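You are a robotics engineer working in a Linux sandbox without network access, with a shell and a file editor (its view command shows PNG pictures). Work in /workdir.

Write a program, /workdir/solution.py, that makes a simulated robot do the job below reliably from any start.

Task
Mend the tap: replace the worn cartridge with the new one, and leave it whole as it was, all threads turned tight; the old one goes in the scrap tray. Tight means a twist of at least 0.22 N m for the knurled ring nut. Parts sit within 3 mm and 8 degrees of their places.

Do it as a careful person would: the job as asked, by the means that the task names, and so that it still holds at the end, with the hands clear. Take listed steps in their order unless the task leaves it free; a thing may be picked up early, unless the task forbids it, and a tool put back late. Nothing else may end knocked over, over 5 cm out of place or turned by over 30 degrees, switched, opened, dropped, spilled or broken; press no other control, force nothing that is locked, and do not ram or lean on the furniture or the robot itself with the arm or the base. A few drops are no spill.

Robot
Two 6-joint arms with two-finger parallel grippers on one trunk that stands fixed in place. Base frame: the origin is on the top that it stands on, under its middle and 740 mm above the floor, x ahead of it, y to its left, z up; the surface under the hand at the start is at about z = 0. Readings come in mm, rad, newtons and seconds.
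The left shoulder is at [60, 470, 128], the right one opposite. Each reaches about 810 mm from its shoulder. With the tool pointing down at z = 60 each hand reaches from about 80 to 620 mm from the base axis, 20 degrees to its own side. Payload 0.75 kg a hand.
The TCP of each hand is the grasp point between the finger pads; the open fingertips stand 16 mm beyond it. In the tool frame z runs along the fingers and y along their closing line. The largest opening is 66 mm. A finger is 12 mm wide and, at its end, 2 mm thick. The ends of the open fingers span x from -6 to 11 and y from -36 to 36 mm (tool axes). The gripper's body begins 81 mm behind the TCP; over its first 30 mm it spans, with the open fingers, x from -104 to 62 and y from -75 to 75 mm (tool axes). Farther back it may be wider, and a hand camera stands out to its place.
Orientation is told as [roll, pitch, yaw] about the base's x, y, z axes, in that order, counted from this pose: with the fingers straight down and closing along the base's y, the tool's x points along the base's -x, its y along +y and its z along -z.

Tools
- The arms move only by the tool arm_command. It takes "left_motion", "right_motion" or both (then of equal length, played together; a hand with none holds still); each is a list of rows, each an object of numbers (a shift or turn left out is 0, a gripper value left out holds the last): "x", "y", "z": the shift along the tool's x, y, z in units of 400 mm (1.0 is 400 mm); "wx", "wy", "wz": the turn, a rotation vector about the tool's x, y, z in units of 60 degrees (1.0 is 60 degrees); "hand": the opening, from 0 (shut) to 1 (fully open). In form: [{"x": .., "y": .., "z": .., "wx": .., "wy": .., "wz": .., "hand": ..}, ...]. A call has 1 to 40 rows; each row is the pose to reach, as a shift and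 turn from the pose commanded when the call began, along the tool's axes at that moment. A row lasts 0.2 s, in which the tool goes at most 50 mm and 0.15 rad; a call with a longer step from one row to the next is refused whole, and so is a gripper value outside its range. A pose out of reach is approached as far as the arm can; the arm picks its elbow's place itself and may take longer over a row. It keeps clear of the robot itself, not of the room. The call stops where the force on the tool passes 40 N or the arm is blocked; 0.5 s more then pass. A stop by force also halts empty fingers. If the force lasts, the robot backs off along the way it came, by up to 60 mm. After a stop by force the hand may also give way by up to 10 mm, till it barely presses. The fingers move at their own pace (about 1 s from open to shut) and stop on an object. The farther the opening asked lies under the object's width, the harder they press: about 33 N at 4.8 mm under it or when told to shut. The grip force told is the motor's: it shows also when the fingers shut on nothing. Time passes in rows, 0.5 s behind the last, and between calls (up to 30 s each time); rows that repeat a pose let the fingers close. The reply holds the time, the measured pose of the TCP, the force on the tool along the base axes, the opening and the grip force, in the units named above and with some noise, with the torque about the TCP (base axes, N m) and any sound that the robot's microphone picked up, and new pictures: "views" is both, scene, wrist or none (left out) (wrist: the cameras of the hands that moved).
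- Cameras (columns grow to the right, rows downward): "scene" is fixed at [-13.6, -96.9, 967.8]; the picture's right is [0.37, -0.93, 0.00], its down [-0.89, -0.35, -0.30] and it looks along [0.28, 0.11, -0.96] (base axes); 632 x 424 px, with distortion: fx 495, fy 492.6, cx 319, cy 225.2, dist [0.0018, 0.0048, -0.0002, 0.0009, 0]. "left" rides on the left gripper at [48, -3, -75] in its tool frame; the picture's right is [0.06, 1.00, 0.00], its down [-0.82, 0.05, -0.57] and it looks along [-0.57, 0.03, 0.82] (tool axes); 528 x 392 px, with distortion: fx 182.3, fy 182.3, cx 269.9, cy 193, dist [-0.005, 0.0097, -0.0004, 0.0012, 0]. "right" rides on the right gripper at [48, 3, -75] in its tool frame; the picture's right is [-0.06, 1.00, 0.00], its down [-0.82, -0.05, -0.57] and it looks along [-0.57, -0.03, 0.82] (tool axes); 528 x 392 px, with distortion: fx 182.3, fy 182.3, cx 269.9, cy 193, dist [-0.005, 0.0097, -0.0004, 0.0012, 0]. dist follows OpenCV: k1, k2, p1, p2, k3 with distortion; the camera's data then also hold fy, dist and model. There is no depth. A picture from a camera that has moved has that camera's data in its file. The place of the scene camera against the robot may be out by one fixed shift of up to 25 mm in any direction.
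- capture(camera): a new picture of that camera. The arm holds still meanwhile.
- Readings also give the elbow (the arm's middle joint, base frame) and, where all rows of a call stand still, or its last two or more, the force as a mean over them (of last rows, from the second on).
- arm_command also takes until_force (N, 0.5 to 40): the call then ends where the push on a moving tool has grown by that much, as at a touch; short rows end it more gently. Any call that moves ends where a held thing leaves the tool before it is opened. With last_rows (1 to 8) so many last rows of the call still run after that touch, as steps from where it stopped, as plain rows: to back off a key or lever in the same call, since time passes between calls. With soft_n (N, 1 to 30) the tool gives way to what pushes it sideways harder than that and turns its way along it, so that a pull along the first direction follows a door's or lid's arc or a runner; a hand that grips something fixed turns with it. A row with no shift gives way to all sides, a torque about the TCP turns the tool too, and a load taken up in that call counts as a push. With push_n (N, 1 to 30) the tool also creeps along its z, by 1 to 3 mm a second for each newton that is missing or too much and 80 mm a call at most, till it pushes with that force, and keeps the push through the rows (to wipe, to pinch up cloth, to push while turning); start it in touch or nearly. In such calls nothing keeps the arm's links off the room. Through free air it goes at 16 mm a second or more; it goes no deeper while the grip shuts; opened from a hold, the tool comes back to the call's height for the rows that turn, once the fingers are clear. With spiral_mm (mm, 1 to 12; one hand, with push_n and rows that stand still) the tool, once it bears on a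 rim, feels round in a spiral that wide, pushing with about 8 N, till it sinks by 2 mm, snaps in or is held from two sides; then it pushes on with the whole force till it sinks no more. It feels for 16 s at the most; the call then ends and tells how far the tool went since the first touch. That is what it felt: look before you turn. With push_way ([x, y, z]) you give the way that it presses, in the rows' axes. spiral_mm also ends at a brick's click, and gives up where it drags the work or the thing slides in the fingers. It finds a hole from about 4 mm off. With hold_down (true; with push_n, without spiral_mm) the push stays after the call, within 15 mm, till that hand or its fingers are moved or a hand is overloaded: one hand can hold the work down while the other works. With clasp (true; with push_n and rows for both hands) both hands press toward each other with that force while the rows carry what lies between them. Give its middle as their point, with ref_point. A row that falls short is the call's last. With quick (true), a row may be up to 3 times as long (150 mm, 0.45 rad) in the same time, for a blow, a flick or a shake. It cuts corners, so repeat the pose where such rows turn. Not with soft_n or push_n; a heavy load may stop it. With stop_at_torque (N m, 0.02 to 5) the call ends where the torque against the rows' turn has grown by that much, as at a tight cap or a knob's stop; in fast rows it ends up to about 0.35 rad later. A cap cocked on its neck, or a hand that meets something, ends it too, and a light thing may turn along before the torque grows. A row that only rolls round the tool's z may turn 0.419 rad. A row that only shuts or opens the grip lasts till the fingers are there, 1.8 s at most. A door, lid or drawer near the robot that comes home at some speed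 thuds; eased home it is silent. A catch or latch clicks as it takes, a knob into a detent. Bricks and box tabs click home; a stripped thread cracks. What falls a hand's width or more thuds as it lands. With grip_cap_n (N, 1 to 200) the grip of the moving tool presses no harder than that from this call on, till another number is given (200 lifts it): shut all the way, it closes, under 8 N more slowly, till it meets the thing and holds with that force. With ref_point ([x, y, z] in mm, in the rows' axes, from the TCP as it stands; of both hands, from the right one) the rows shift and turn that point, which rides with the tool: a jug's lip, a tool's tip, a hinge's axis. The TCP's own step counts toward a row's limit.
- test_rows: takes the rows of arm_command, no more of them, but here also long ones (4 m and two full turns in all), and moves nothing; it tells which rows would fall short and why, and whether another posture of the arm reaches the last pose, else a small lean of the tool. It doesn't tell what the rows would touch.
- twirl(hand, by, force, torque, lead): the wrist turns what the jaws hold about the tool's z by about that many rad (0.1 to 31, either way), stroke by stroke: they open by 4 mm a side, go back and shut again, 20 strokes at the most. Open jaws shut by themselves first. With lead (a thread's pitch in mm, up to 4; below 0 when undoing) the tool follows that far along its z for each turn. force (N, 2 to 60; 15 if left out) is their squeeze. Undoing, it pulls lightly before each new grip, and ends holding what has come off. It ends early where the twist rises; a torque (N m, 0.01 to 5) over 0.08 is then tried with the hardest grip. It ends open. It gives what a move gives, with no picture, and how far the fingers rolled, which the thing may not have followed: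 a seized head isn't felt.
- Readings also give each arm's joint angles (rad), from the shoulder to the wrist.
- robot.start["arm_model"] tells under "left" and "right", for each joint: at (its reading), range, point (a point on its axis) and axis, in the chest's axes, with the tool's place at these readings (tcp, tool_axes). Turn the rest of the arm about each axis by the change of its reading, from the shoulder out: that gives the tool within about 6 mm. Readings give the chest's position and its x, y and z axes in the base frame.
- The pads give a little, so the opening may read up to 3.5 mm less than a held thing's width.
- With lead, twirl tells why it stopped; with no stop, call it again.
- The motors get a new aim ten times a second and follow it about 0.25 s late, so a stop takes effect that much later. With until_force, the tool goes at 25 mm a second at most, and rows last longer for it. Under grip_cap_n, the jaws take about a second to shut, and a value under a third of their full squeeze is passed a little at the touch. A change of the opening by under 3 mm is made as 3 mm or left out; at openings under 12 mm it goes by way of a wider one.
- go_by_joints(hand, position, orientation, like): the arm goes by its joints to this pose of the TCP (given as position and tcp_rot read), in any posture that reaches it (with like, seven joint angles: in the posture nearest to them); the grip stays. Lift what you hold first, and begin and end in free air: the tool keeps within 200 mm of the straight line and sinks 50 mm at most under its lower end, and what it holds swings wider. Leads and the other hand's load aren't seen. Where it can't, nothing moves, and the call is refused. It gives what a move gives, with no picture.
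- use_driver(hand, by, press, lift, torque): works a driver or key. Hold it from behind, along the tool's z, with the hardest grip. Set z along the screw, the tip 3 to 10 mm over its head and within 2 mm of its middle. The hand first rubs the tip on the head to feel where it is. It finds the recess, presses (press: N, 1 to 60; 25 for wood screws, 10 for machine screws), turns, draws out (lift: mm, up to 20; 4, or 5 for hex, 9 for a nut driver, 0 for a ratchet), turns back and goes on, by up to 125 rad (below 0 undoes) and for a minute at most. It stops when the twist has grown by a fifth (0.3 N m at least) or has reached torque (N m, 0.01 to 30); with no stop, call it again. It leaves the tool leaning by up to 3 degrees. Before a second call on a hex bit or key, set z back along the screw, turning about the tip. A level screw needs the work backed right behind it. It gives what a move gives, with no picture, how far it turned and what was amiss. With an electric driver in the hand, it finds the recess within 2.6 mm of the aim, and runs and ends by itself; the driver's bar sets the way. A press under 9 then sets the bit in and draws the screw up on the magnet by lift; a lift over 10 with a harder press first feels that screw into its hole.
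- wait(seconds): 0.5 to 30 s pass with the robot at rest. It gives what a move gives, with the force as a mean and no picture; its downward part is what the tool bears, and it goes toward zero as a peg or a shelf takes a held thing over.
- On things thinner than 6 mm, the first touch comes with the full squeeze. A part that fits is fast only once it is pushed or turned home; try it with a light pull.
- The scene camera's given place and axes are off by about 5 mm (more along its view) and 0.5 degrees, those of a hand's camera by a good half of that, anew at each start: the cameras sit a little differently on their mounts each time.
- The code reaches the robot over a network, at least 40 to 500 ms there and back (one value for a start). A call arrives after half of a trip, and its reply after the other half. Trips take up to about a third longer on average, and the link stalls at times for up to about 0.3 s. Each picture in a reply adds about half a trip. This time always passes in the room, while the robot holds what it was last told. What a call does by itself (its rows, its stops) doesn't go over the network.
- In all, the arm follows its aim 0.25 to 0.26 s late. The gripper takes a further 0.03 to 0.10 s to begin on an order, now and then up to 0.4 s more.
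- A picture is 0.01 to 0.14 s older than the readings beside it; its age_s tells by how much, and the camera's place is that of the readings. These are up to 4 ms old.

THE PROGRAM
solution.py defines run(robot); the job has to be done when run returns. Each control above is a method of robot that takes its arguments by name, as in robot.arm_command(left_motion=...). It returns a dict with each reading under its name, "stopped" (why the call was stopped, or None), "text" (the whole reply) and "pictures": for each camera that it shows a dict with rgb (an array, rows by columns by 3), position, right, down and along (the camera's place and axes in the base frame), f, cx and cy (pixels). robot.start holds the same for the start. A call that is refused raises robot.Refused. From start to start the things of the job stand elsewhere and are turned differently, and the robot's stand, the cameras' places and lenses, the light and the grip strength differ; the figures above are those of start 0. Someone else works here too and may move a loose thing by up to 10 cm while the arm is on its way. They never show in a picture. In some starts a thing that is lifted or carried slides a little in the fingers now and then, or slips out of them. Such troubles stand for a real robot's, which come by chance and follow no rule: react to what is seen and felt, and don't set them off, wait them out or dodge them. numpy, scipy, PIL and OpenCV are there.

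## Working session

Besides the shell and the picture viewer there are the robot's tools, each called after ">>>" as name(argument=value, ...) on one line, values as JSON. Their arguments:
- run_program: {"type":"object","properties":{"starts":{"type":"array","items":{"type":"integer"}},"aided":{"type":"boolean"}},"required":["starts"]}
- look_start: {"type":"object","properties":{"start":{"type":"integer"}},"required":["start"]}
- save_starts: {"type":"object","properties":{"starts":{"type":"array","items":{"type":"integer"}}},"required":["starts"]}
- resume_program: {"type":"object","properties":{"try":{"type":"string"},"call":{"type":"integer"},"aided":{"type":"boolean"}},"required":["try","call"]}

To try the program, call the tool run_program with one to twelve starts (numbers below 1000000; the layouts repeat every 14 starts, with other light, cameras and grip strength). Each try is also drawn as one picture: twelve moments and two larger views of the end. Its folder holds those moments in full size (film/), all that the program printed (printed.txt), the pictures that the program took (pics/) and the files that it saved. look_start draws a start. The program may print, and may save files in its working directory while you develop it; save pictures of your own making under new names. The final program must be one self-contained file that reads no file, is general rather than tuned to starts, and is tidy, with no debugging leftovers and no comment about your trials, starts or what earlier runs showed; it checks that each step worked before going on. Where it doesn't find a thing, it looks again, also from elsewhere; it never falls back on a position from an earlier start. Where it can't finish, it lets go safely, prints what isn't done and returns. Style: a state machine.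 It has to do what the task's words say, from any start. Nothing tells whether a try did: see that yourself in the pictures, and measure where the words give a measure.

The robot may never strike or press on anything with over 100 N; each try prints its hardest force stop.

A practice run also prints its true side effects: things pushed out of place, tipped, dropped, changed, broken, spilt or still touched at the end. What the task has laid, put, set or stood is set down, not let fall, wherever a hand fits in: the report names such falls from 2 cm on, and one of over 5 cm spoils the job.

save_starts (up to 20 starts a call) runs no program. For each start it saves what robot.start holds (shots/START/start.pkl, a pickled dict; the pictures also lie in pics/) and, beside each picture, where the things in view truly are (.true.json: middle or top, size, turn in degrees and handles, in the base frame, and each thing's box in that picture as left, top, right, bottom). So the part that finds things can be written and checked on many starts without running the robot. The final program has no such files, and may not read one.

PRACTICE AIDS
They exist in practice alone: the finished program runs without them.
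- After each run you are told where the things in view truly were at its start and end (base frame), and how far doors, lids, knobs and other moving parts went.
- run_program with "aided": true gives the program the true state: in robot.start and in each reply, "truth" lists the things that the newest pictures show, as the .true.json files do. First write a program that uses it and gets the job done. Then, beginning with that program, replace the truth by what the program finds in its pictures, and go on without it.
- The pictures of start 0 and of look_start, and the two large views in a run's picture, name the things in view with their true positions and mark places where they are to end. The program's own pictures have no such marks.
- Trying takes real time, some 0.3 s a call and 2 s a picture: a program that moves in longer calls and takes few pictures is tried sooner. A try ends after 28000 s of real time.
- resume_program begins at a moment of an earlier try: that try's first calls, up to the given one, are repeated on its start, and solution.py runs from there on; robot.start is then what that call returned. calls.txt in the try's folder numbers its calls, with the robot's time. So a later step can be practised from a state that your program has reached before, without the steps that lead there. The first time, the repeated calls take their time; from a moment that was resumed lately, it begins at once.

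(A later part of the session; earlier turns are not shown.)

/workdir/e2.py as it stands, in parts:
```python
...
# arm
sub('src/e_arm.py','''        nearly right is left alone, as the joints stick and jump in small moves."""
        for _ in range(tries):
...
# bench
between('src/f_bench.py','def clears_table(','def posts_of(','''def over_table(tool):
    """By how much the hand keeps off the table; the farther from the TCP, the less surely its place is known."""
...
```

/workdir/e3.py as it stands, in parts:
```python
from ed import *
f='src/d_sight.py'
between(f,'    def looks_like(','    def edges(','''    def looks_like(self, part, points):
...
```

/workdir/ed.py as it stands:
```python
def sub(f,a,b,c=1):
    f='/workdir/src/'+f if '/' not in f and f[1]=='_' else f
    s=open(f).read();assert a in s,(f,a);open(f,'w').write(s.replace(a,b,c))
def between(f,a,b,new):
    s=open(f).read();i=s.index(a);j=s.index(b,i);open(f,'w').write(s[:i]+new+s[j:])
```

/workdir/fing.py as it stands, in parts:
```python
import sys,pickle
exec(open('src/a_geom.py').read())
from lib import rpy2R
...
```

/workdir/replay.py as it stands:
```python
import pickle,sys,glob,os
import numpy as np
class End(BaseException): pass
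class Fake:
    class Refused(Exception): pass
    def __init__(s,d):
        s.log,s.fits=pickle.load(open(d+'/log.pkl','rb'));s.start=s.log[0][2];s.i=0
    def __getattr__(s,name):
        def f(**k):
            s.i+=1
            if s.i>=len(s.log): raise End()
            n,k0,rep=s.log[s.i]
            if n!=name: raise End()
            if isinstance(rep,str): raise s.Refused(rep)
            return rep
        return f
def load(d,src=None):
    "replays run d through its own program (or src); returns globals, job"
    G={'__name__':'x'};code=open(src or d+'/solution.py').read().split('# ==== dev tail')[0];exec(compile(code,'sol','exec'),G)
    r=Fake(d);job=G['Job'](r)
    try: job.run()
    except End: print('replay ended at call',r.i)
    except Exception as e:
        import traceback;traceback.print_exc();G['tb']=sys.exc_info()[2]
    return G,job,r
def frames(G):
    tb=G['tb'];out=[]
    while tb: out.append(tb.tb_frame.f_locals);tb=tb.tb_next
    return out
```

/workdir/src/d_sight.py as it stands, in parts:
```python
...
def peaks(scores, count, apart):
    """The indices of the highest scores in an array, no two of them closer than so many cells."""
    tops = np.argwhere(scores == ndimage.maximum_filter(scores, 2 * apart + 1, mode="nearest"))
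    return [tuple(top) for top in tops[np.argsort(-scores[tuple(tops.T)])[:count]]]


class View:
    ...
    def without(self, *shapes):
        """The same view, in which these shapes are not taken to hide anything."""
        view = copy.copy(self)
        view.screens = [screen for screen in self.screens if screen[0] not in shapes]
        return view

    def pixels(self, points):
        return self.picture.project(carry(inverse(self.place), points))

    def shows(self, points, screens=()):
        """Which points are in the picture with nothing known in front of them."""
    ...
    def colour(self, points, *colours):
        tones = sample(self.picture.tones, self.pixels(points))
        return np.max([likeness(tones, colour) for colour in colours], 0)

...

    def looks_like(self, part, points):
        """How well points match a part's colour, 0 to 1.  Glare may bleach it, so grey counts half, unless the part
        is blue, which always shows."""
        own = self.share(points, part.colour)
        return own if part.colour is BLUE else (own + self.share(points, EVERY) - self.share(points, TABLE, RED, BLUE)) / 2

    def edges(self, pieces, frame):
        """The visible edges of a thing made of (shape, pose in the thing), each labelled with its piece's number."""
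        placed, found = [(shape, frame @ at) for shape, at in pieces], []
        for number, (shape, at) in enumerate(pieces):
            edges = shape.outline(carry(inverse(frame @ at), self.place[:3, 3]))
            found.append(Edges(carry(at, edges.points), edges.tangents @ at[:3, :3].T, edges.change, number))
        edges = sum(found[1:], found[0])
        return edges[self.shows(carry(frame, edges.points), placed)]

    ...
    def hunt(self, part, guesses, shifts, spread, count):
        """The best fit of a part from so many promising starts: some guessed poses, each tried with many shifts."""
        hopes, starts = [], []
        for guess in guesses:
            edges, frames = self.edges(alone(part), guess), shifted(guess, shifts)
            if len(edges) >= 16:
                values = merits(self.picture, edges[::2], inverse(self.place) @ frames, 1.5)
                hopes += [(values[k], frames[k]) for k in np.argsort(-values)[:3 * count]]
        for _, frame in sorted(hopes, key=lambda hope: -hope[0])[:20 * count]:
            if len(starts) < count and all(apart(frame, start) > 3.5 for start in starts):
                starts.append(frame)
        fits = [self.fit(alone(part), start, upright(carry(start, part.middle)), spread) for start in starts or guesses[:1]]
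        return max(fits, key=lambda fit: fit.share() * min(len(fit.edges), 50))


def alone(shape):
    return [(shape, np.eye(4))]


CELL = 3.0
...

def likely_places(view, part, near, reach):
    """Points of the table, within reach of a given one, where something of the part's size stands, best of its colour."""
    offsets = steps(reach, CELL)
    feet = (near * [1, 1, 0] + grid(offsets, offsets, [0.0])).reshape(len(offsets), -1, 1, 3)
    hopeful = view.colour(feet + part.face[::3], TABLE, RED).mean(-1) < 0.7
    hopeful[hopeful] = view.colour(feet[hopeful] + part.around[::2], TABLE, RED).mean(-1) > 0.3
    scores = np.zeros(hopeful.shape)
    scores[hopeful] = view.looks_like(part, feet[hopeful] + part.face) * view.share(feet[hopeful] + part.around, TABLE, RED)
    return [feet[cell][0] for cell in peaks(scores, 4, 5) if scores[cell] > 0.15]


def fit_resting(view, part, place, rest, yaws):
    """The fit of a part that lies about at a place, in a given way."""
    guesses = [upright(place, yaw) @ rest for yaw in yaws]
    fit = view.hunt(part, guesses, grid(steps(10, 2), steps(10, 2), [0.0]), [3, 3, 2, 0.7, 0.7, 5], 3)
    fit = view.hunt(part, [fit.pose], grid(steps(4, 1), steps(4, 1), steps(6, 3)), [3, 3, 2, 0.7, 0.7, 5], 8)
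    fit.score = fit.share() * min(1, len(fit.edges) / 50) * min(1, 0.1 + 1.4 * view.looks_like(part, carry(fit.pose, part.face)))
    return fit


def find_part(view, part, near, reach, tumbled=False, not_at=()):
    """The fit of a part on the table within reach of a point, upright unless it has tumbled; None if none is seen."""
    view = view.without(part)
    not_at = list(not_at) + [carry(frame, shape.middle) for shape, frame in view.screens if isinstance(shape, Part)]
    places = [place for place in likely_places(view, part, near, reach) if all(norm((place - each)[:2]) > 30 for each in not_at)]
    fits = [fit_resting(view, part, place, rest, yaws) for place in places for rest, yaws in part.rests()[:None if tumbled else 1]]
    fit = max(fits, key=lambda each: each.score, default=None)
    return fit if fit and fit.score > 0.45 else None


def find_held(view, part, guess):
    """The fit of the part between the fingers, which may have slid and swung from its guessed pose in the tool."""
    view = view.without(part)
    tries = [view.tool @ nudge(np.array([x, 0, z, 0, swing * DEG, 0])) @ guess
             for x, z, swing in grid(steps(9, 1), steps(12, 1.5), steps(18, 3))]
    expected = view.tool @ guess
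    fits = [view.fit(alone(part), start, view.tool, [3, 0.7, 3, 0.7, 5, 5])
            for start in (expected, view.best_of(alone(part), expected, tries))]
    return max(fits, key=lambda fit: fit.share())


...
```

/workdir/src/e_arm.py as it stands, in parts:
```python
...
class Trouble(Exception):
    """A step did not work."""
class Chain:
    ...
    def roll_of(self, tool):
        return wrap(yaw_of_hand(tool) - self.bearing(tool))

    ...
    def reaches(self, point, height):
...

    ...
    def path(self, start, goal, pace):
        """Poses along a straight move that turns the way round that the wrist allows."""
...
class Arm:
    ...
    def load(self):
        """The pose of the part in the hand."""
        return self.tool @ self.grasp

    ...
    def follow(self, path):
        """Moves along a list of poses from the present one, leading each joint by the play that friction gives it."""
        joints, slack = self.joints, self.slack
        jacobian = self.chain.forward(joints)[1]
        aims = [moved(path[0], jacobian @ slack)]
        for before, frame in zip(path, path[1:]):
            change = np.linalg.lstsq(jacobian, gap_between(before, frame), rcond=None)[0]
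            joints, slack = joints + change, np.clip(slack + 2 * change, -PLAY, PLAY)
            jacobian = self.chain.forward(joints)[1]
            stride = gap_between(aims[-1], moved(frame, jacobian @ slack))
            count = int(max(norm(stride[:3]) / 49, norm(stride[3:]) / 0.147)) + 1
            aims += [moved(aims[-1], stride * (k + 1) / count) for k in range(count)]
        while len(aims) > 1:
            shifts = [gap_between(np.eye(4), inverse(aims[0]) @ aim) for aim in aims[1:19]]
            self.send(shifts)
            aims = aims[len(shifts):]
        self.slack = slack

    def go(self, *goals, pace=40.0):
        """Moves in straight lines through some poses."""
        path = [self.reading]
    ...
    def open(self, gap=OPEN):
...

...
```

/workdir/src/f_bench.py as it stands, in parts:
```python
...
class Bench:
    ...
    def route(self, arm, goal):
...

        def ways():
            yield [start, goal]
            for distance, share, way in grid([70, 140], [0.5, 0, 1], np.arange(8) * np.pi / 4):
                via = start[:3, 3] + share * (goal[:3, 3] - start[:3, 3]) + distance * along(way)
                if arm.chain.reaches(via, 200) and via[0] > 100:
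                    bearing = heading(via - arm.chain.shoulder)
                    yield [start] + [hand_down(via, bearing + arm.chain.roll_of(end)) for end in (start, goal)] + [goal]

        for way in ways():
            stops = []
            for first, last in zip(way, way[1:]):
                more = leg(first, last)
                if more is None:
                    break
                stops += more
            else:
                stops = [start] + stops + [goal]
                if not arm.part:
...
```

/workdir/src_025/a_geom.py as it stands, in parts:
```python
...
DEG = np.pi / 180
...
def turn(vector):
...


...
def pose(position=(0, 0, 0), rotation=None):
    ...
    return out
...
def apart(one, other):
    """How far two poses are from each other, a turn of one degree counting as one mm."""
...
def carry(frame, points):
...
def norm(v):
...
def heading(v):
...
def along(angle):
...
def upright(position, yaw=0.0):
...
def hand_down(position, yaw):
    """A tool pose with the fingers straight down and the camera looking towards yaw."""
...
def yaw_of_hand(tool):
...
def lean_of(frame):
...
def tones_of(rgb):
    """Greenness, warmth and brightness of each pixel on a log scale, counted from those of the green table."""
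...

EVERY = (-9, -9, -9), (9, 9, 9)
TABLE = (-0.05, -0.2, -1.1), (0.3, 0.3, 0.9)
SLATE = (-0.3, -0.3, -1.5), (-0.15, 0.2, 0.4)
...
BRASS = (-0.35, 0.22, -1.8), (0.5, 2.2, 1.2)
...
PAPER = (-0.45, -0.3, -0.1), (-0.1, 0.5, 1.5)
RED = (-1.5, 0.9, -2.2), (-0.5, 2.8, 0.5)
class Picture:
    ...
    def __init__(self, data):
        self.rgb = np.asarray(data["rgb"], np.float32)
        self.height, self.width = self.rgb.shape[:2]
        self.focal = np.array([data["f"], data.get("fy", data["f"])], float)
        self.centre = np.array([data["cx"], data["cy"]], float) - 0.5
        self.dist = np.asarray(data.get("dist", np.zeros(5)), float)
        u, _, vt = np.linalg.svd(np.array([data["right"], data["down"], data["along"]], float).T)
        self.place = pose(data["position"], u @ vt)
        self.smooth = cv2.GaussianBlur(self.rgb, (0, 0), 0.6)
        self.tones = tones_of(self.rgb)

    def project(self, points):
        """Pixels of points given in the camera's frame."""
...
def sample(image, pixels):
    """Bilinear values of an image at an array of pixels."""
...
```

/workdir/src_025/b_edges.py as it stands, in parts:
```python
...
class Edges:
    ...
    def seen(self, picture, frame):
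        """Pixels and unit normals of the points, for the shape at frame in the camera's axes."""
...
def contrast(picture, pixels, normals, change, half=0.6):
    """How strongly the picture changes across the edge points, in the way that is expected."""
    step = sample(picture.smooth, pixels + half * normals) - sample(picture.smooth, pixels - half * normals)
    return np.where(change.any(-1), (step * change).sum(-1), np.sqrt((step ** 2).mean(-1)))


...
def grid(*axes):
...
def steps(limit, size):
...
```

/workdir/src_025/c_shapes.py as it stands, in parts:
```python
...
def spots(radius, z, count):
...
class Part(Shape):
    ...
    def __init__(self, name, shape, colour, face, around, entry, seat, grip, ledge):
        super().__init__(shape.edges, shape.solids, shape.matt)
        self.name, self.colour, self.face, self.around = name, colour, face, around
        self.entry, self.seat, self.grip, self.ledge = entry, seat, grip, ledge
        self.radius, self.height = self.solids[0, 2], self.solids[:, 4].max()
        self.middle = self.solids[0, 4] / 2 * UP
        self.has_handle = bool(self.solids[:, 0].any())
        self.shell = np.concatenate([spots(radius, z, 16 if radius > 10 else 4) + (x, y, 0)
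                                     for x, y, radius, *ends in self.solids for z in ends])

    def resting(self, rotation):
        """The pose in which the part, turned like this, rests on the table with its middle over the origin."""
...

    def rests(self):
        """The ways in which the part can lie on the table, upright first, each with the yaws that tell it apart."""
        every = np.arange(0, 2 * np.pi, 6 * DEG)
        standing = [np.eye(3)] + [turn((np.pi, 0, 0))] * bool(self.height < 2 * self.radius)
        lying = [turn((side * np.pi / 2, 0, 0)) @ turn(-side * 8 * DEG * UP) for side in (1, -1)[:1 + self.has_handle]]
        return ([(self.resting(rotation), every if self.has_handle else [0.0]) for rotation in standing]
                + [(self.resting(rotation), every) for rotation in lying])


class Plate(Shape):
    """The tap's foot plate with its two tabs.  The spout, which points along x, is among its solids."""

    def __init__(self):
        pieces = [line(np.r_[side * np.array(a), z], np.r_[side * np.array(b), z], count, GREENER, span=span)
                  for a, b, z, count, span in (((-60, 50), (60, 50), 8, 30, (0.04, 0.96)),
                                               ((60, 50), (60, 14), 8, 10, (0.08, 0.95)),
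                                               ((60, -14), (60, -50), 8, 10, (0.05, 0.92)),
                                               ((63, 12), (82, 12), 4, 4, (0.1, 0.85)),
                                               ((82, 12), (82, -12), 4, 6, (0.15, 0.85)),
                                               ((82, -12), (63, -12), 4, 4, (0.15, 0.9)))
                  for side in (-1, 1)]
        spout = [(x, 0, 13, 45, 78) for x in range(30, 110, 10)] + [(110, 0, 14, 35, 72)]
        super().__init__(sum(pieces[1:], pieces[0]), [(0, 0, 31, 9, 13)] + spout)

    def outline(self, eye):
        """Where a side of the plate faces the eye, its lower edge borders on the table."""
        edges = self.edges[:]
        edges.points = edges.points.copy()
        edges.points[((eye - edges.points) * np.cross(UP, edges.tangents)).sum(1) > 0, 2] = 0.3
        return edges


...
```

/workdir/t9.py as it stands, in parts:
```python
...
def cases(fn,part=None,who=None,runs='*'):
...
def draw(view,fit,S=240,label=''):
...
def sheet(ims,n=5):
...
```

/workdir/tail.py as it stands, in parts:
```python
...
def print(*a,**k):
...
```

```bash
cd /workdir && grep -v "^[0-9]* [0-9.]* \(go\|step\|open\)" runs/026_start6/debug.txt | sed -E 's/ +/ /g; s/rise 0 //' | cut -c1-150 | sed -n 8,62p
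```

```text
===== 249 s deliver new cartridge
148 261.1 deliver r 8 [0. 0. 0.] 0 | [ 239.2 -248.3 59.2] 91 F [2.3 0.3 1.6] Tz -0.4 gap 66.0 
===== Dropped new cartridge lean 63 h 56 at [ 265. -260. 0.]
===== 263 s choose new cartridge
===== 263 s search new cartridge
151 267.1 look<look<views_over<views_round<search r 1 [0. 0. 0.] 0 | [ 266.4 -257.5 201.7] 46 F [-4. -3.7 -2.3] Tz 0.05 gap 66.0 
 find_part ['new cartridge'] [ 259.3 -216.2 2.5] lean [-0.1 -0.2] yaw 0.0 share [0.91] 151 score 0.91
153 270.4 look<look<views_over<search r 1 [0. 0. 0.] 0 | [ 257.6 -217.6 110.7] 51 F [ 0.5 -0.2 2.3] Tz -0.01 gap 66.0 
 find_part ['new cartridge'] [ 258.4 -215.3 1.8] lean [-0.2 -0.2] yaw -0.2 share [0.9] 146 score 0.9
===== 270 s choose new cartridge
===== 270 s fetch new cartridge
155 274.1 look<look<fetch r 1 [0. 0. 0.] 0 | [ 259.8 -214. 99.8] 81 F [0.8 0.6 3.2] Tz -0.04 gap 66.0 
 find_part ['new cartridge'] [ 258.8 -215. 1.5] lean [ 0.1 -0.2] yaw 1.4 share [0.88] 143 score 0.88
159 279.6 close_on<take_hold<fetch r 1 [0. 0. 0.] 0 | [ 259.3 -213.7 37.1] 81 F [-0.5 -0.7 4.2] Tz -0.03 gap 33.3 
161 281.6 look<look<fetch r 1 [0. 0. 0.] 0 | [ 260.8 -213.6 56.7] 81 F [ 0.3 0.9 -6.1] Tz -0.03 gap 33.3 
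 find_held ['new cartridge'] [ 0.4 -0.1 36.5] lean [ 1.1 -0.4] yaw -100.9 share [0.8] 111 score 0.0
===== 282 s deliver new cartridge
 true ([255.0, -211.0, 51.0], 0)
===== 282 s park new cartridge
163 284.8 look<look<park r 1 [0. 0. 0.] 0 | [ 251.1 -259.2 68.5] 81 F [ 1. 1.8 -6.8] Tz 0.0 gap 33.3 
 find_held ['new cartridge'] [ 0.5 -0.1 36.8] lean [ 0.8 -0.3] yaw -100.9 share [0.79] 112 score 0.0
===== 292 s choose new cartridge
===== Result new cartridge STANDS after 43 s, true ([242.0, -257.0, 31.0], 0)
===== 292 s fetch ring nut
171 298.0 look<look<fetch r 1 [0. 0. 0.] 0 | [ 312.5 -167.2 79. ] -180 F [-5. -5. -1.9] Tz 0.02 gap 66.0 
 find_part ['ring nut'] [ 312.7 -168.7 -1.2] lean [0.6 0.2] yaw -0.0 share [0.78] 107 score 0.78
175 303.6 close_on<take_hold<fetch r 1 [0. 0. 0.] 0 | [ 311.7 -168.6 16.2] -179 F [-0.4 -2.1 3.6] Tz -0.02 gap 48.6 
177 305.6 look<look<fetch r 1 [0. 0. 0.] 0 | [ 312.2 -167.9 36.7] -180 F [ 0.5 1.3 -6.7] Tz -0.06 gap 48.6 
 find_held ['ring nut'] [ 0.5 -0.5 16.8] lean [0.6 0.1] yaw 0.2 share [0.9] 81 score 0.0
===== 306 s deliver ring nut
184 321.4 deliver r 8 [0. 0. 0.] 0 | [ 326.8 -153.1 94.4] 12 F [-6.1 -9.2 0.5] Tz 0.05 gap 65.6 
===== Dropped ring nut lean 66 h 63 at [ 310. -185. 0.]
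===== 322 s choose ring nut
===== 322 s search ring nut
187 324.1 look<look<views_over<views_round<search r 1 [0. 0. 0.] 0 | [ 327.2 -152.2 128.2] 13 F [ 9.6 11. 0.9] Tz -0.05 gap 65.6 
 find_part ['ring nut'] [ 371.9 -178.4 21. ] lean [ 32.1 -47.4] yaw 34.1 share [0.62] 136 score 0.62
190 331.4 look<look<views_over<views_round<search r 1 [0. 0. 0.] 0 | [ 322.1 -139.4 194.3] 77 F [ 3.3 5.1 -0.3] Tz -0.02 gap 65.6 
 find_part ['ring nut'] [277.6 -90.6 24.6] lean [-57.2 2.9] yaw -93.0 share [0.7] 126 score 0.63
192 337.7 look<look<views_over<search r 1 [0. 0. 0.] 0 | [263.2 -91.5 165.9] 136 F [6. 8.6 1.6] Tz -0.01 gap 65.6 
 find_part ['ring nut'] [277.8 -87.9 21.7] lean [-57.2 0.2] yaw -90.6 share [0.84] 138 score 0.75
===== 338 s choose ring nut
===== 338 s fetch ring nut
194 342.3 look<look<fetch r 1 [0. 0. 0.] 0 | [271.6 -89. 91.3] 180 F [0.3 1.3 3.4] Tz 0.03 gap 65.6 
 find_part ['ring nut'] [ 250.5 -108.5 26.1] lean [ 1.6 57.3] yaw 178.5 share [0.69] 88 score 0.58
===== Setback: no hand can get at the ring nut
===== 342 s recover ring nut
===== 346 s choose ring nut
===== 346 s fetch ring nut
===== Setback: no hand can get at the ring nut
===== 346 s recover ring nut
===== 348 s choose ring nut
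===== 348 s fetch ring nut
===== Setback: no hand can get at the ring nut
===== 348 s recover ring nut
===== 350 s choose ring nut
```

View /workdir/runs/026_start6/film.png

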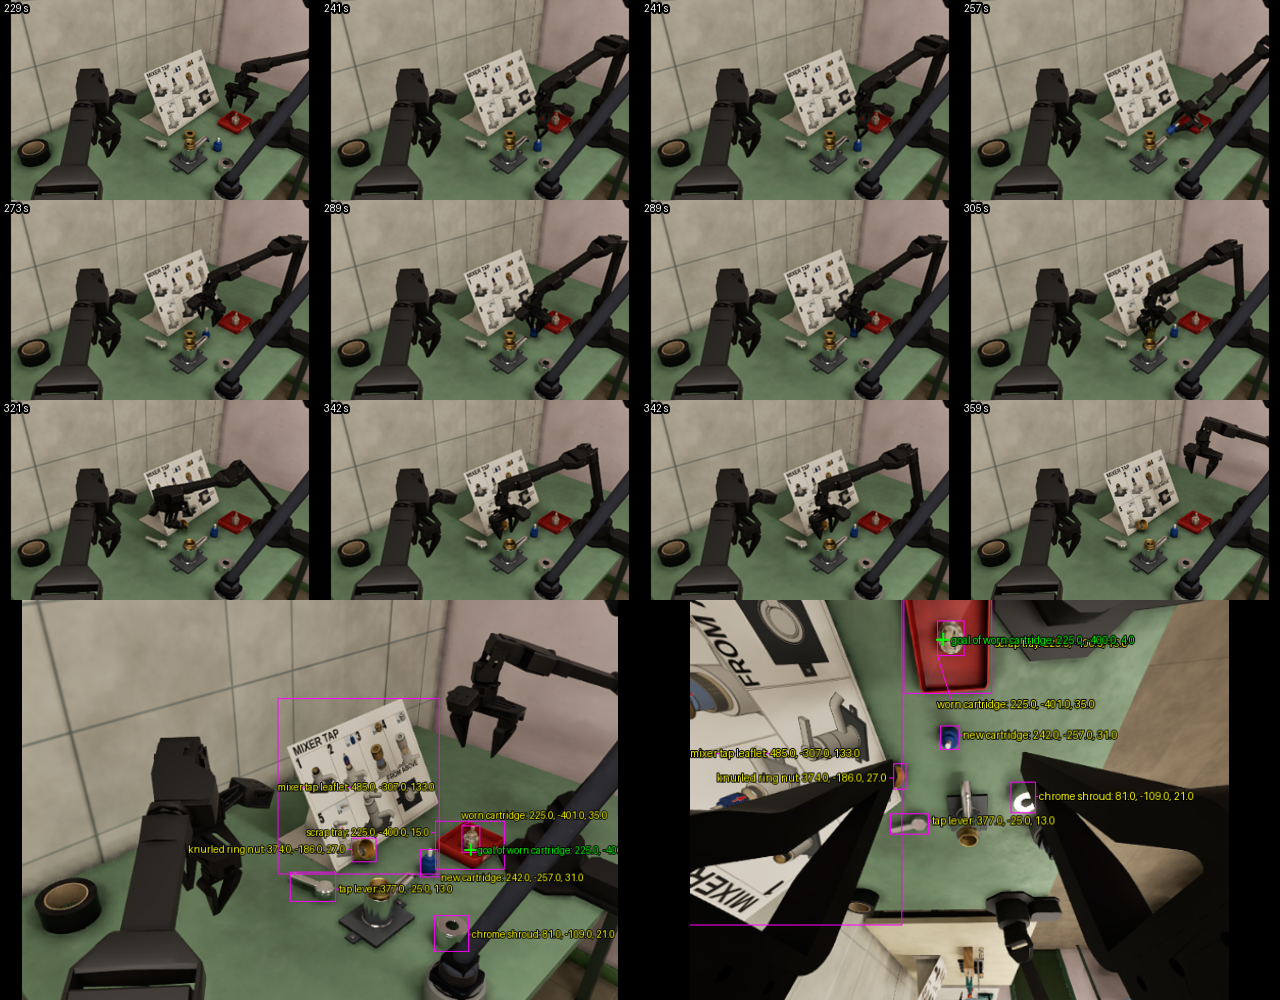

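```bash
cd /workdir && python3 pic.py 026_start6 187 190 192 194
```

```text
(no output)
```

View /workdir/v/a.png

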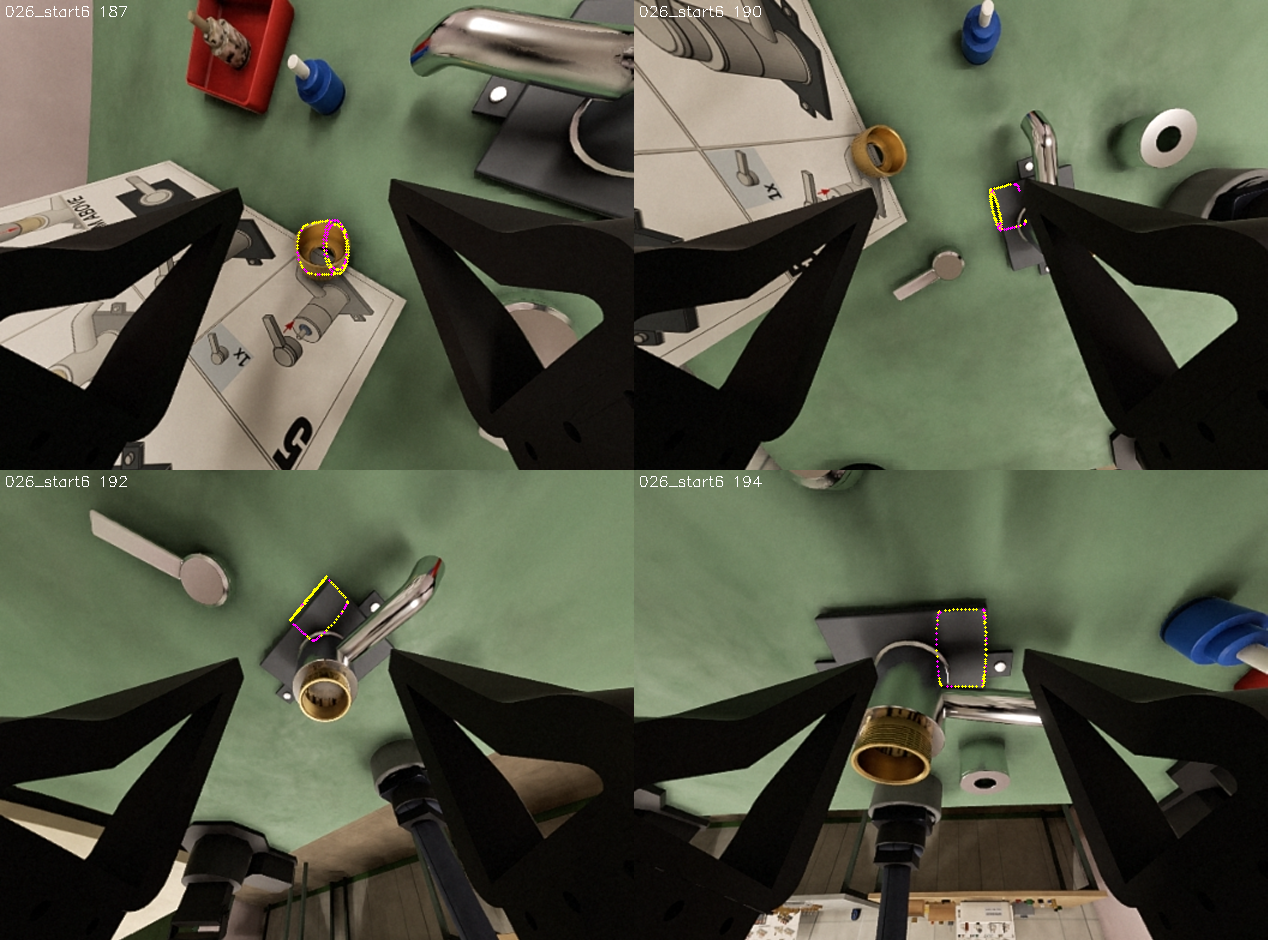

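```bash
cd /workdir && grep "^18[5-9] " runs/026_start6/debug.txt | sed -E 's/ +/ /g' | cut -c1-330; python3 harvest.py 026_start6
```

```text
185 322.4 go<deliver r 2 [ 25.8 -22.8 -38.7] 0 | [ 326.7 -152.5 123. ] 12 F [ 1.8 2.1 -4.6] Tz 0.01 gap 65.6 
186 323.3 go<travel<views_over<views_round<search r 15 [ 62.9 -49.7 -30. ] -27 | [ 327.2 -152.2 128.1] 13 F [ 9.4 12.4 -0.3] Tz -0.03 gap 65.6 
187 324.1 look<look<views_over<views_round<search r 1 [0. 0. 0.] 0 | [ 327.2 -152.2 128.2] 13 F [ 9.6 11. 0.9] Tz -0.05 gap 65.6 
188 327.4 go<travel<views_over<views_round<search r 18 [ 19. -13. 2.4] -38 | [ 326.8 -152.6 130.6] 13 F [ 9.1 13. -0.2] Tz -0.02 gap 65.6 
189 330.6 go<travel<views_over<views_round<search r 13 [ 33.5 -13.7 -53.7] -56 | [ 322.3 -139.5 194.1] 77 F [ 2.6 5.3 -2. ] Tz -0.03 gap 65.6 
026_start6 13 72 73
```

```bash
cd /workdir && python3 - <<'E'
import pickle
log,_=pickle.load(open('/workdir/runs/026_start6/log.pkl','rb'))
for i in (183,185,186,188,189):
    r=log[i-133][2];print(i,r['right_joint angles'],r['stopped'],[l for l in r['text'].split('\n') if not l.startswith(('left','right','chest'))])
E
```

```text
183 [0.927, 0.754, 0.0, 1.011, -0.108, 2.112, 0.539] None ['t: 319.2']
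185 [0.929, 0.737, 0.0, 0.946, -0.115, 2.194, 0.534] None ['t: 322.4']
186 [0.929, 0.724, 0.0, 0.946, -0.115, 2.192, 0.529] None ['t: 323.3']
188 [0.929, 0.716, 0.0, 0.949, -0.117, 2.19, 0.527] None ['t: 327.4']
189 [0.916, 0.428, 0.0, 1.098, -0.007, 1.932, -0.424] None ['t: 330.6']
```

```bash
cd /workdir && cat > e4.py <<'E'
from ed import *
# edges: muting
sub('src/a_geom.py','        self.tones = tones_of(self.rgb)\n','        self.tones, self.heed = tones_of(self.rgb), None\n')
sub('src/b_edges.py','''    return np.where(change.any(-1), (step * change).sum(-1), np.sqrt((step ** 2).mean(-1)))
''','''    strength = np.where(change.any(-1), (step * change).sum(-1), np.sqrt((step ** 2).mean(-1)))
    return strength if picture.heed is None else strength * sample(picture.heed, pixels)
''')
c='src/c_shapes.py'
between(c,'    def rests(self)','class Plate(','''    def rests(self, tumbled):
        """The ways in which the part may lie on the table, each as its poses and by how many degrees it may be
        tilted from them.  One that has tumbled may be on its head or its side, or propped up by something."""

        def round_about(*tilts, step=6):
            alike = not self.has_handle and abs(np.sin(tilts[0][0] * DEG)) < 0.01
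            yaws = [0.0] if alike else np.arange(0, 360, step) * DEG
            return [upright((0, 0, 0), yaw) @ self.resting(turn(np.array(tilt) * DEG)) for tilt in tilts for yaw in yaws]

        standing, inverted = round_about((0, 0, 0)), round_about((180, 0, 0))
        if not tumbled:
            return [(standing, 0.7)]
        if self.has_handle:
            return [(standing, 0.7), (inverted, 0.7), (standing, 6), (inverted, 6), (round_about((90, 0, 0), (-90, 0, 0)), 6)]
        propped = round_about(*[(tilt, 0, 0) for tilt in (12, 30, 50, 70, 110, 130, 150, 168)], step=18)
        return [(standing, 0.7), (round_about((90, 0, 0)), 2), (propped, 6)] + [(inverted, 0.7)] * bool(self.height < 2 * self.radius)


''')
sub(c,'''        self.shell = np''','''        self.core = np.concatenate([spots(0.7 * self.radius, share * self.solids[0, 4], 8) for share in (0.25, 0.75)])
        self.shell = np''')
f='src/d_sight.py'
sub(f,'''    def pixels(self, points):''','''    def beyond_screens(self):
        """The same view, in which the edges of the known things are not heeded."""
        view = copy.copy(self)
        view.picture = copy.copy(self.picture)
        view.picture.heed = np.ones(self.picture.rgb.shape[:2], np.float32)
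        for shape, frame in self.screens:
            edges = self.edges(alone(shape), frame)
            ends = [self.pixels(carry(frame, edges.points + way * edges.tangents)) for way in (-3, 3)]
            cv2.polylines(view.picture.heed, list(np.int32(np.round(np.stack(ends, 1)))), False, 0, 4)
        return view

    def pixels(self, points):''')
between(f,'    def looks_like(','    def edges(','''    def looks_like(self, part, points):
        """How well points match a part's colour, 0 to 1.  Glare may bleach brass, so there grey counts half."""
        own = self.share(points, part.colour)
        return (own + self.share(points, BRASS, PAPER)) / 2 if part.colour is BRASS else own

    def support(self, fit):
        """How well the picture bears a fit out, 0 to 1.  Edge points that fall together count as one."""
        _, cell, counts = np.unique(self.picture.project(carry(fit.frame, fit.edges.points)) // 2.5, axis=0,
                                    return_inverse=True, return_counts=True)
        weights = 1 / counts[cell.ravel()]
        return float(weights @ fit.good / max(weights.sum(), 45))

''')
sub(f,'return max(fits, key=lambda fit: fit.share() * min(len(fit.edges), 50))','return max(fits, key=self.support)')
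between(f,'def likely_places(','def find_held(','''def likely_places(view, part, near, reach):
    """Points of the table, within reach of a given one, where something of the part's size and colour stands."""
    offsets, ground = steps(reach, CELL), (TABLE, RED, SLATE)
    feet = (near * [1, 1, 0] + grid(offsets, offsets, [0.0])).reshape(len(offsets), -1, 1, 3)
    hopeful = view.colour(feet + part.face[::3], TABLE, RED).mean(-1) < 0.8
    hopeful[hopeful] = view.colour(feet[hopeful] + part.around[::2], *ground).mean(-1) > 0.2
    slopes = np.hypot(*np.gradient(view.picture.smooth.mean(-1))) * view.picture.heed
    rims = feet[hopeful] + (part.face + part.around[np.arange(len(part.face)) % len(part.around)]) / 2
    busy = (sample(cv2.GaussianBlur(np.tanh(slopes / 6), (0, 0), 3), view.pixels(rims)) * view.shows(rims)).mean(-1)
    scores = np.zeros(hopeful.shape)
    scores[hopeful] = (view.looks_like(part, feet[hopeful] + part.face) * np.minimum(busy / 0.25, 1)
                       * (0.25 + 0.75 * view.share(feet[hopeful] + part.around, *ground)))
    return [feet[cell][0] for cell in peaks(scores, 5, 5) if scores[cell] > 0.15]


def fit_resting(view, part, place, rests, wobble):
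    """The fit of a part that lies about at a place, in one of some ways."""
    spread, heights = [3, 3, 2, wobble, wobble, 5], [0.0, 7.0][:1 + (wobble > 1)]
    fit = view.hunt(part, [pose(place) @ rest for rest in rests], grid(steps(10, 2), steps(10, 2), heights), spread, 3)
    fit = view.hunt(part, [fit.pose], grid(steps(4, 1), steps(4, 1), steps(6, 3)), spread, 8)
    likeness = max(view.looks_like(part, carry(fit.pose, points)) for points in (part.face, part.core))
    fit.score = view.support(fit) * min(1, 0.1 + 1.4 * likeness) * (1 - 0.02 * wobble)
    return fit


def find_part(view, part, near, reach, tumbled=False, not_at=()):
    """The fit of a part on the table within reach of a point, upright unless it has tumbled; None if none is seen."""
    view = view.without(part).beyond_screens()
    not_at = list(not_at) + [carry(frame, shape.middle) for shape, frame in view.screens if isinstance(shape, Part)]
    places = [place for place in likely_places(view, part, near, reach) if all(norm((place - each)[:2]) > 30 for each in not_at)]
    fits = [fit_resting(view, part, place, *way) for place in places for way in part.rests(tumbled)]
    fit = max(fits, key=lambda each: each.score, default=None)
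    return fit if fit and fit.score > 0.45 else None


''')
sub('src/a_geom.py','EVERY = (-9, -9, -9), (9, 9, 9)\n','')
sub('src/e_arm.py','''            aims = aims[len(shifts):]
        self.slack = slack
''','''            aims = aims[len(shifts):]
        self.slack = slack
        if apart(self.reading, path[-1]) > 40:
            raise Trouble(f"the {self.side} arm fell short of its goal")
''')
between('src/f_bench.py','        def ways():','            stops = []','''        def detours():
            yield []
            for distance, share, way in grid([70, 140], [0.5, 0, 1], np.arange(8) * np.pi / 4):
                via = start[:3, 3] + share * (goal[:3, 3] - start[:3, 3]) + distance * along(way)
                if arm.chain.reaches(via, 200) and via[0] > 100:
                    bearing = heading(via - arm.chain.shoulder)
                    yield [hand_down(via, bearing + arm.chain.roll_of(end)) for end in (start, goal)]

        rise, fall = ([hand_down(end[:3, 3], yaw_of_hand(end))] * (lean_of(end) > 20 * DEG and apart(start, goal) > 60)
                      for end in (start, goal))
        for detour in detours():
            way = [start] + rise + detour + fall + [goal]
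''')
E
python3 e4.py; ./build.sh; python3 lint.py; cat > t14.py <<'E'
from t9 import *
import time,sys
from multiprocessing import Pool
def one(k):
    c=C[k];t=time.time();f=find_part(c['view'],c['part'],*c['args']);t=time.time()-t
    tr=c['true'];mid=f and carry(f.pose,(c['part'].shell.min(0)+c['part'].shell.max(0))/2)
    err=norm((mid-tr['centre'])[:2]) if f and tr else None
    return c['id'],c['part'].name,c['who'],c['share'] and round(c['share'],2),f and (mid.round().tolist(),int(np.arccos(f.pose[2,2].clip(-1,1))/DEG),round(float(f.score),2)),round(t,1),tr and (tr['centre'],tr['tilt']),err,f and draw(c['view'],f,label=c['id'])
C=[c for r in (sys.argv[1:] or ['*']) for c in cases('find_part',runs=r)]
with Pool(2) as p: R=p.map(one,range(len(C)),1)
good=[r for r in R if r[4] and (r[7] is None or r[7]<16 and abs(r[4][1]-r[6][1])<15)]
print(len(R),'cases',len(good),'good; lowest',sorted((r[4][2],r[0],r[1][:4]) for r in good)[:6],'max t',max(r[5] for r in R))
odd=[r for r in R if not any(r is g for g in good) and (r[4] or r[3] or r[2]!='take_stock' and r[2]!='<genexpr>')]
for r in odd: print(*r[:7])
ims=[r[8] for r in odd if r[4]][:15]
if ims: sheet(ims)
E
OMP_NUM_THREADS=1 python3 t14.py | cut -c1-220
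```

```text
undefined self in top
undefined part in top
1942 lines; longest 139
104 cases 73 good; lowest [(0.57, '023_start3 125', 'worn'), (0.64, '025_start10 153', 'ring'), (0.68, '025_start10 119', 'worn'), (0.69, '025_start5 165', 'ring'), (0.7, '023_start5 125', 'worn'), (0.7, '025_start10 262
020_start0 315 shroud search 0.68 ([215.0, 95.0, 27.0], 73, 0.49) 8.6 ([213.0, 35.0, 123.0], 36)
020_start0 318 shroud fetch None ([359.0, -15.0, 21.0], 0, 0.49) 3.7 ([213.0, 35.0, 123.0], 36)
020_start0 321 shroud search 0.81 ([524.0, -260.0, 26.0], 88, 0.57) 7.4 ([213.0, 35.0, 123.0], 36)
020_start0 323 shroud fetch None None 4.8 ([213.0, 35.0, 123.0], 36)
020_start0 325 shroud search 0.54 ([216.0, 101.0, 39.0], 53, 0.57) 8.0 ([213.0, 35.0, 123.0], 36)
020_start0 328 shroud review None None 1.1 ([212.0, 34.0, 123.0], 37)
020_start0 328 shroud fetch None None 1.0 ([212.0, 34.0, 123.0], 37)
020_start0 332 shroud search None ([481.0, -198.0, 38.0], 136, 0.72) 11.8 ([212.0, 34.0, 123.0], 37)
020_start0 335 shroud search None ([256.0, 65.0, 22.0], 94, 0.54) 8.3 ([212.0, 34.0, 123.0], 37)
020_start0 338 shroud search None ([642.0, -314.0, 19.0], 0, 0.62) 8.1 ([212.0, 34.0, 123.0], 37)
020_start0 341 shroud search 0.65 ([-109.0, 99.0, 28.0], 90, 0.52) 8.1 ([212.0, 34.0, 123.0], 37)
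020_start0 344 shroud fetch None ([190.0, 9.0, 39.0], 48, 0.47) 4.7 ([212.0, 34.0, 123.0], 37)
020_start0 346 shroud search 0.96 None 8.2 ([212.0, 34.0, 123.0], 37)
020_start4 276 lever fetch 0.88 None 1.1 ([353.0, -49.0, 13.0], 0)
023_start6 277 lever fetch 0.51 None 1.7 ([377.0, -25.0, 13.0], 0)
024_start6 215 shroud search 0.96 ([653.0, -222.0, 29.0], 179, 0.53) 10.0 ([293.0, -288.0, 21.0], 0)
024_start6 234 lever fetch 0.66 None 1.6 ([377.0, -25.0, 13.0], 0)
024_start6 252 lever search 0.78 ([480.0, -304.0, 16.0], 0, 0.58) 12.7 ([215.0, -191.0, 13.0], 180)
025_start1 129 worn cartridge fetch 0.75 None 1.2 ([186.0, -67.0, 31.0], 0)
025_start1 275 lever fetch 0.8 None 1.7 ([305.0, 152.0, 13.0], 0)
025_start10 221 shroud review None None 1.0 ([161.0, -187.0, 21.0], 0)
025_start10 221 shroud fetch None None 1.0 ([161.0, -187.0, 21.0], 0)
025_start2 212 worn cartridge fetch 0.81 None 1.1 ([238.0, 27.0, 31.0], 0)
025_start2 214 worn cartridge fetch 0.78 None 1.1 ([238.0, 27.0, 31.0], 0)
025_start5 268 lever fetch 0.6 ([146.0, -172.0, 14.0], 0, 0.7) 1.1 ([114.0, -201.0, 13.0], 0)
025_start7 116 ring nut search None ([456.0, -50.0, 34.0], 87, 0.57) 12.1 ([216.0, -48.0, 110.0], 11)
025_start7 119 ring nut search 0.62 ([-191.0, 83.0, 21.0], 179, 0.49) 9.8 ([216.0, -48.0, 110.0], 11)
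026_start6 187 ring nut search 0.62 ([609.0, -123.0, 27.0], 95, 0.58) 12.4 ([374.0, -186.0, 27.0], 131)
026_start6 190 ring nut search 0.7 ([563.0, -272.0, 41.0], 46, 0.67) 11.0 ([374.0, -186.0, 27.0], 131)
026_start6 192 ring nut search 0.84 None 2.3 ([374.0, -186.0, 27.0], 131)
026_start6 194 ring nut fetch 0.69 None 6.3 ([374.0, -186.0, 27.0], 131)
```

```bash
cd /workdir && cat > t15.py <<'E'
from t9 import *
for run,call in (('020_start4',276),('025_start1',275),('025_start1',129),('025_start2',212),('025_start5',268),('024_start6',215),('026_start6',190)):
    c=[c for c in cases('find_part',runs=run) if c['call']==call][-1];part=c['part'];v=c['view'].without(part).beyond_screens()
    true=np.r_[c['pose'][:2,3],0] if run[:3]!='026' else np.array([380,-190,0.])
    slopes = np.hypot(*np.gradient(v.picture.smooth.mean(-1))) * v.picture.heed
    rims = true + (part.face + part.around[np.arange(len(part.face)) % len(part.around)]) / 2
    busy = (sample(cv2.GaussianBlur(np.tanh(slopes / 6), (0, 0), 3), v.pixels(rims)) * v.shows(rims)).mean(-1)
    print(c['id'],part.name,true.round(),'like',v.looks_like(part,true+part.face).round(2),'busy',busy.round(2),'around',v.share(true+part.around,TABLE,RED,SLATE).round(2),[p[:2].round().tolist() for p in likely_places(v,part,*c['args'][:2])])
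    print('    tones',np.median(sample(v.picture.tones,v.pixels(true+part.face)),0))
E
python3 t15.py
```

```text
020_start4 276 lever [354. -20.   0.] like 1.0 busy 0.62 around 0.94 [[483.0, -7.0], [483.0, -10.0], [483.0, -13.0], [228.0, -28.0], [228.0, -25.0]]
    tones [-0.21  0.18 -0.69]
025_start1 275 lever [298. 187.   0.] like 1.0 busy 0.61 around 0.94 [[170.0, 133.0], [395.0, 85.0], [185.0, 148.0], [206.0, 154.0], [209.0, 154.0]]
    tones [-0.22  0.18 -0.66]
025_start1 129 worn cartridge [192. -64.   0.] like 1.0 busy 0.76 around 1.0 [[302.0, -42.0], [302.0, -39.0], [302.0, -33.0], [302.0, -30.0], [299.0, -45.0]]
    tones [-0.15  0.25  0.16]
025_start2 212 worn cartridge [240.  29.   0.] like 0.96 busy 0.7 around 1.0 [[332.0, 3.0], [332.0, 0.0], [335.0, 3.0], [329.0, -3.0], [329.0, 3.0]]
    tones [-0.16  0.27 -0.02]
025_start5 268 lever [ 117. -176.    0.] like 0.89 busy 0.56 around 1.0 [[183.0, -97.0], [114.0, -172.0], [129.0, -232.0]]
    tones [-0.16  0.16 -0.79]
024_start6 215 shroud [ 300. -294.    0.] like 1.0 busy 0.44 around 1.0 [[637.0, -254.0], [640.0, -227.0], [640.0, -230.0], [640.0, -233.0], [640.0, -236.0]]
    tones [-0.2   0.13 -0.31]
026_start6 190 ring nut [ 380. -190.    0.] like 1.0 busy 0.69 around 0.83 [[382.0, -191.0], [496.0, -335.0], [460.0, -329.0], [403.0, -164.0], [571.0, -278.0]]
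    tones [ 0.07  1.19 -0.43]
```

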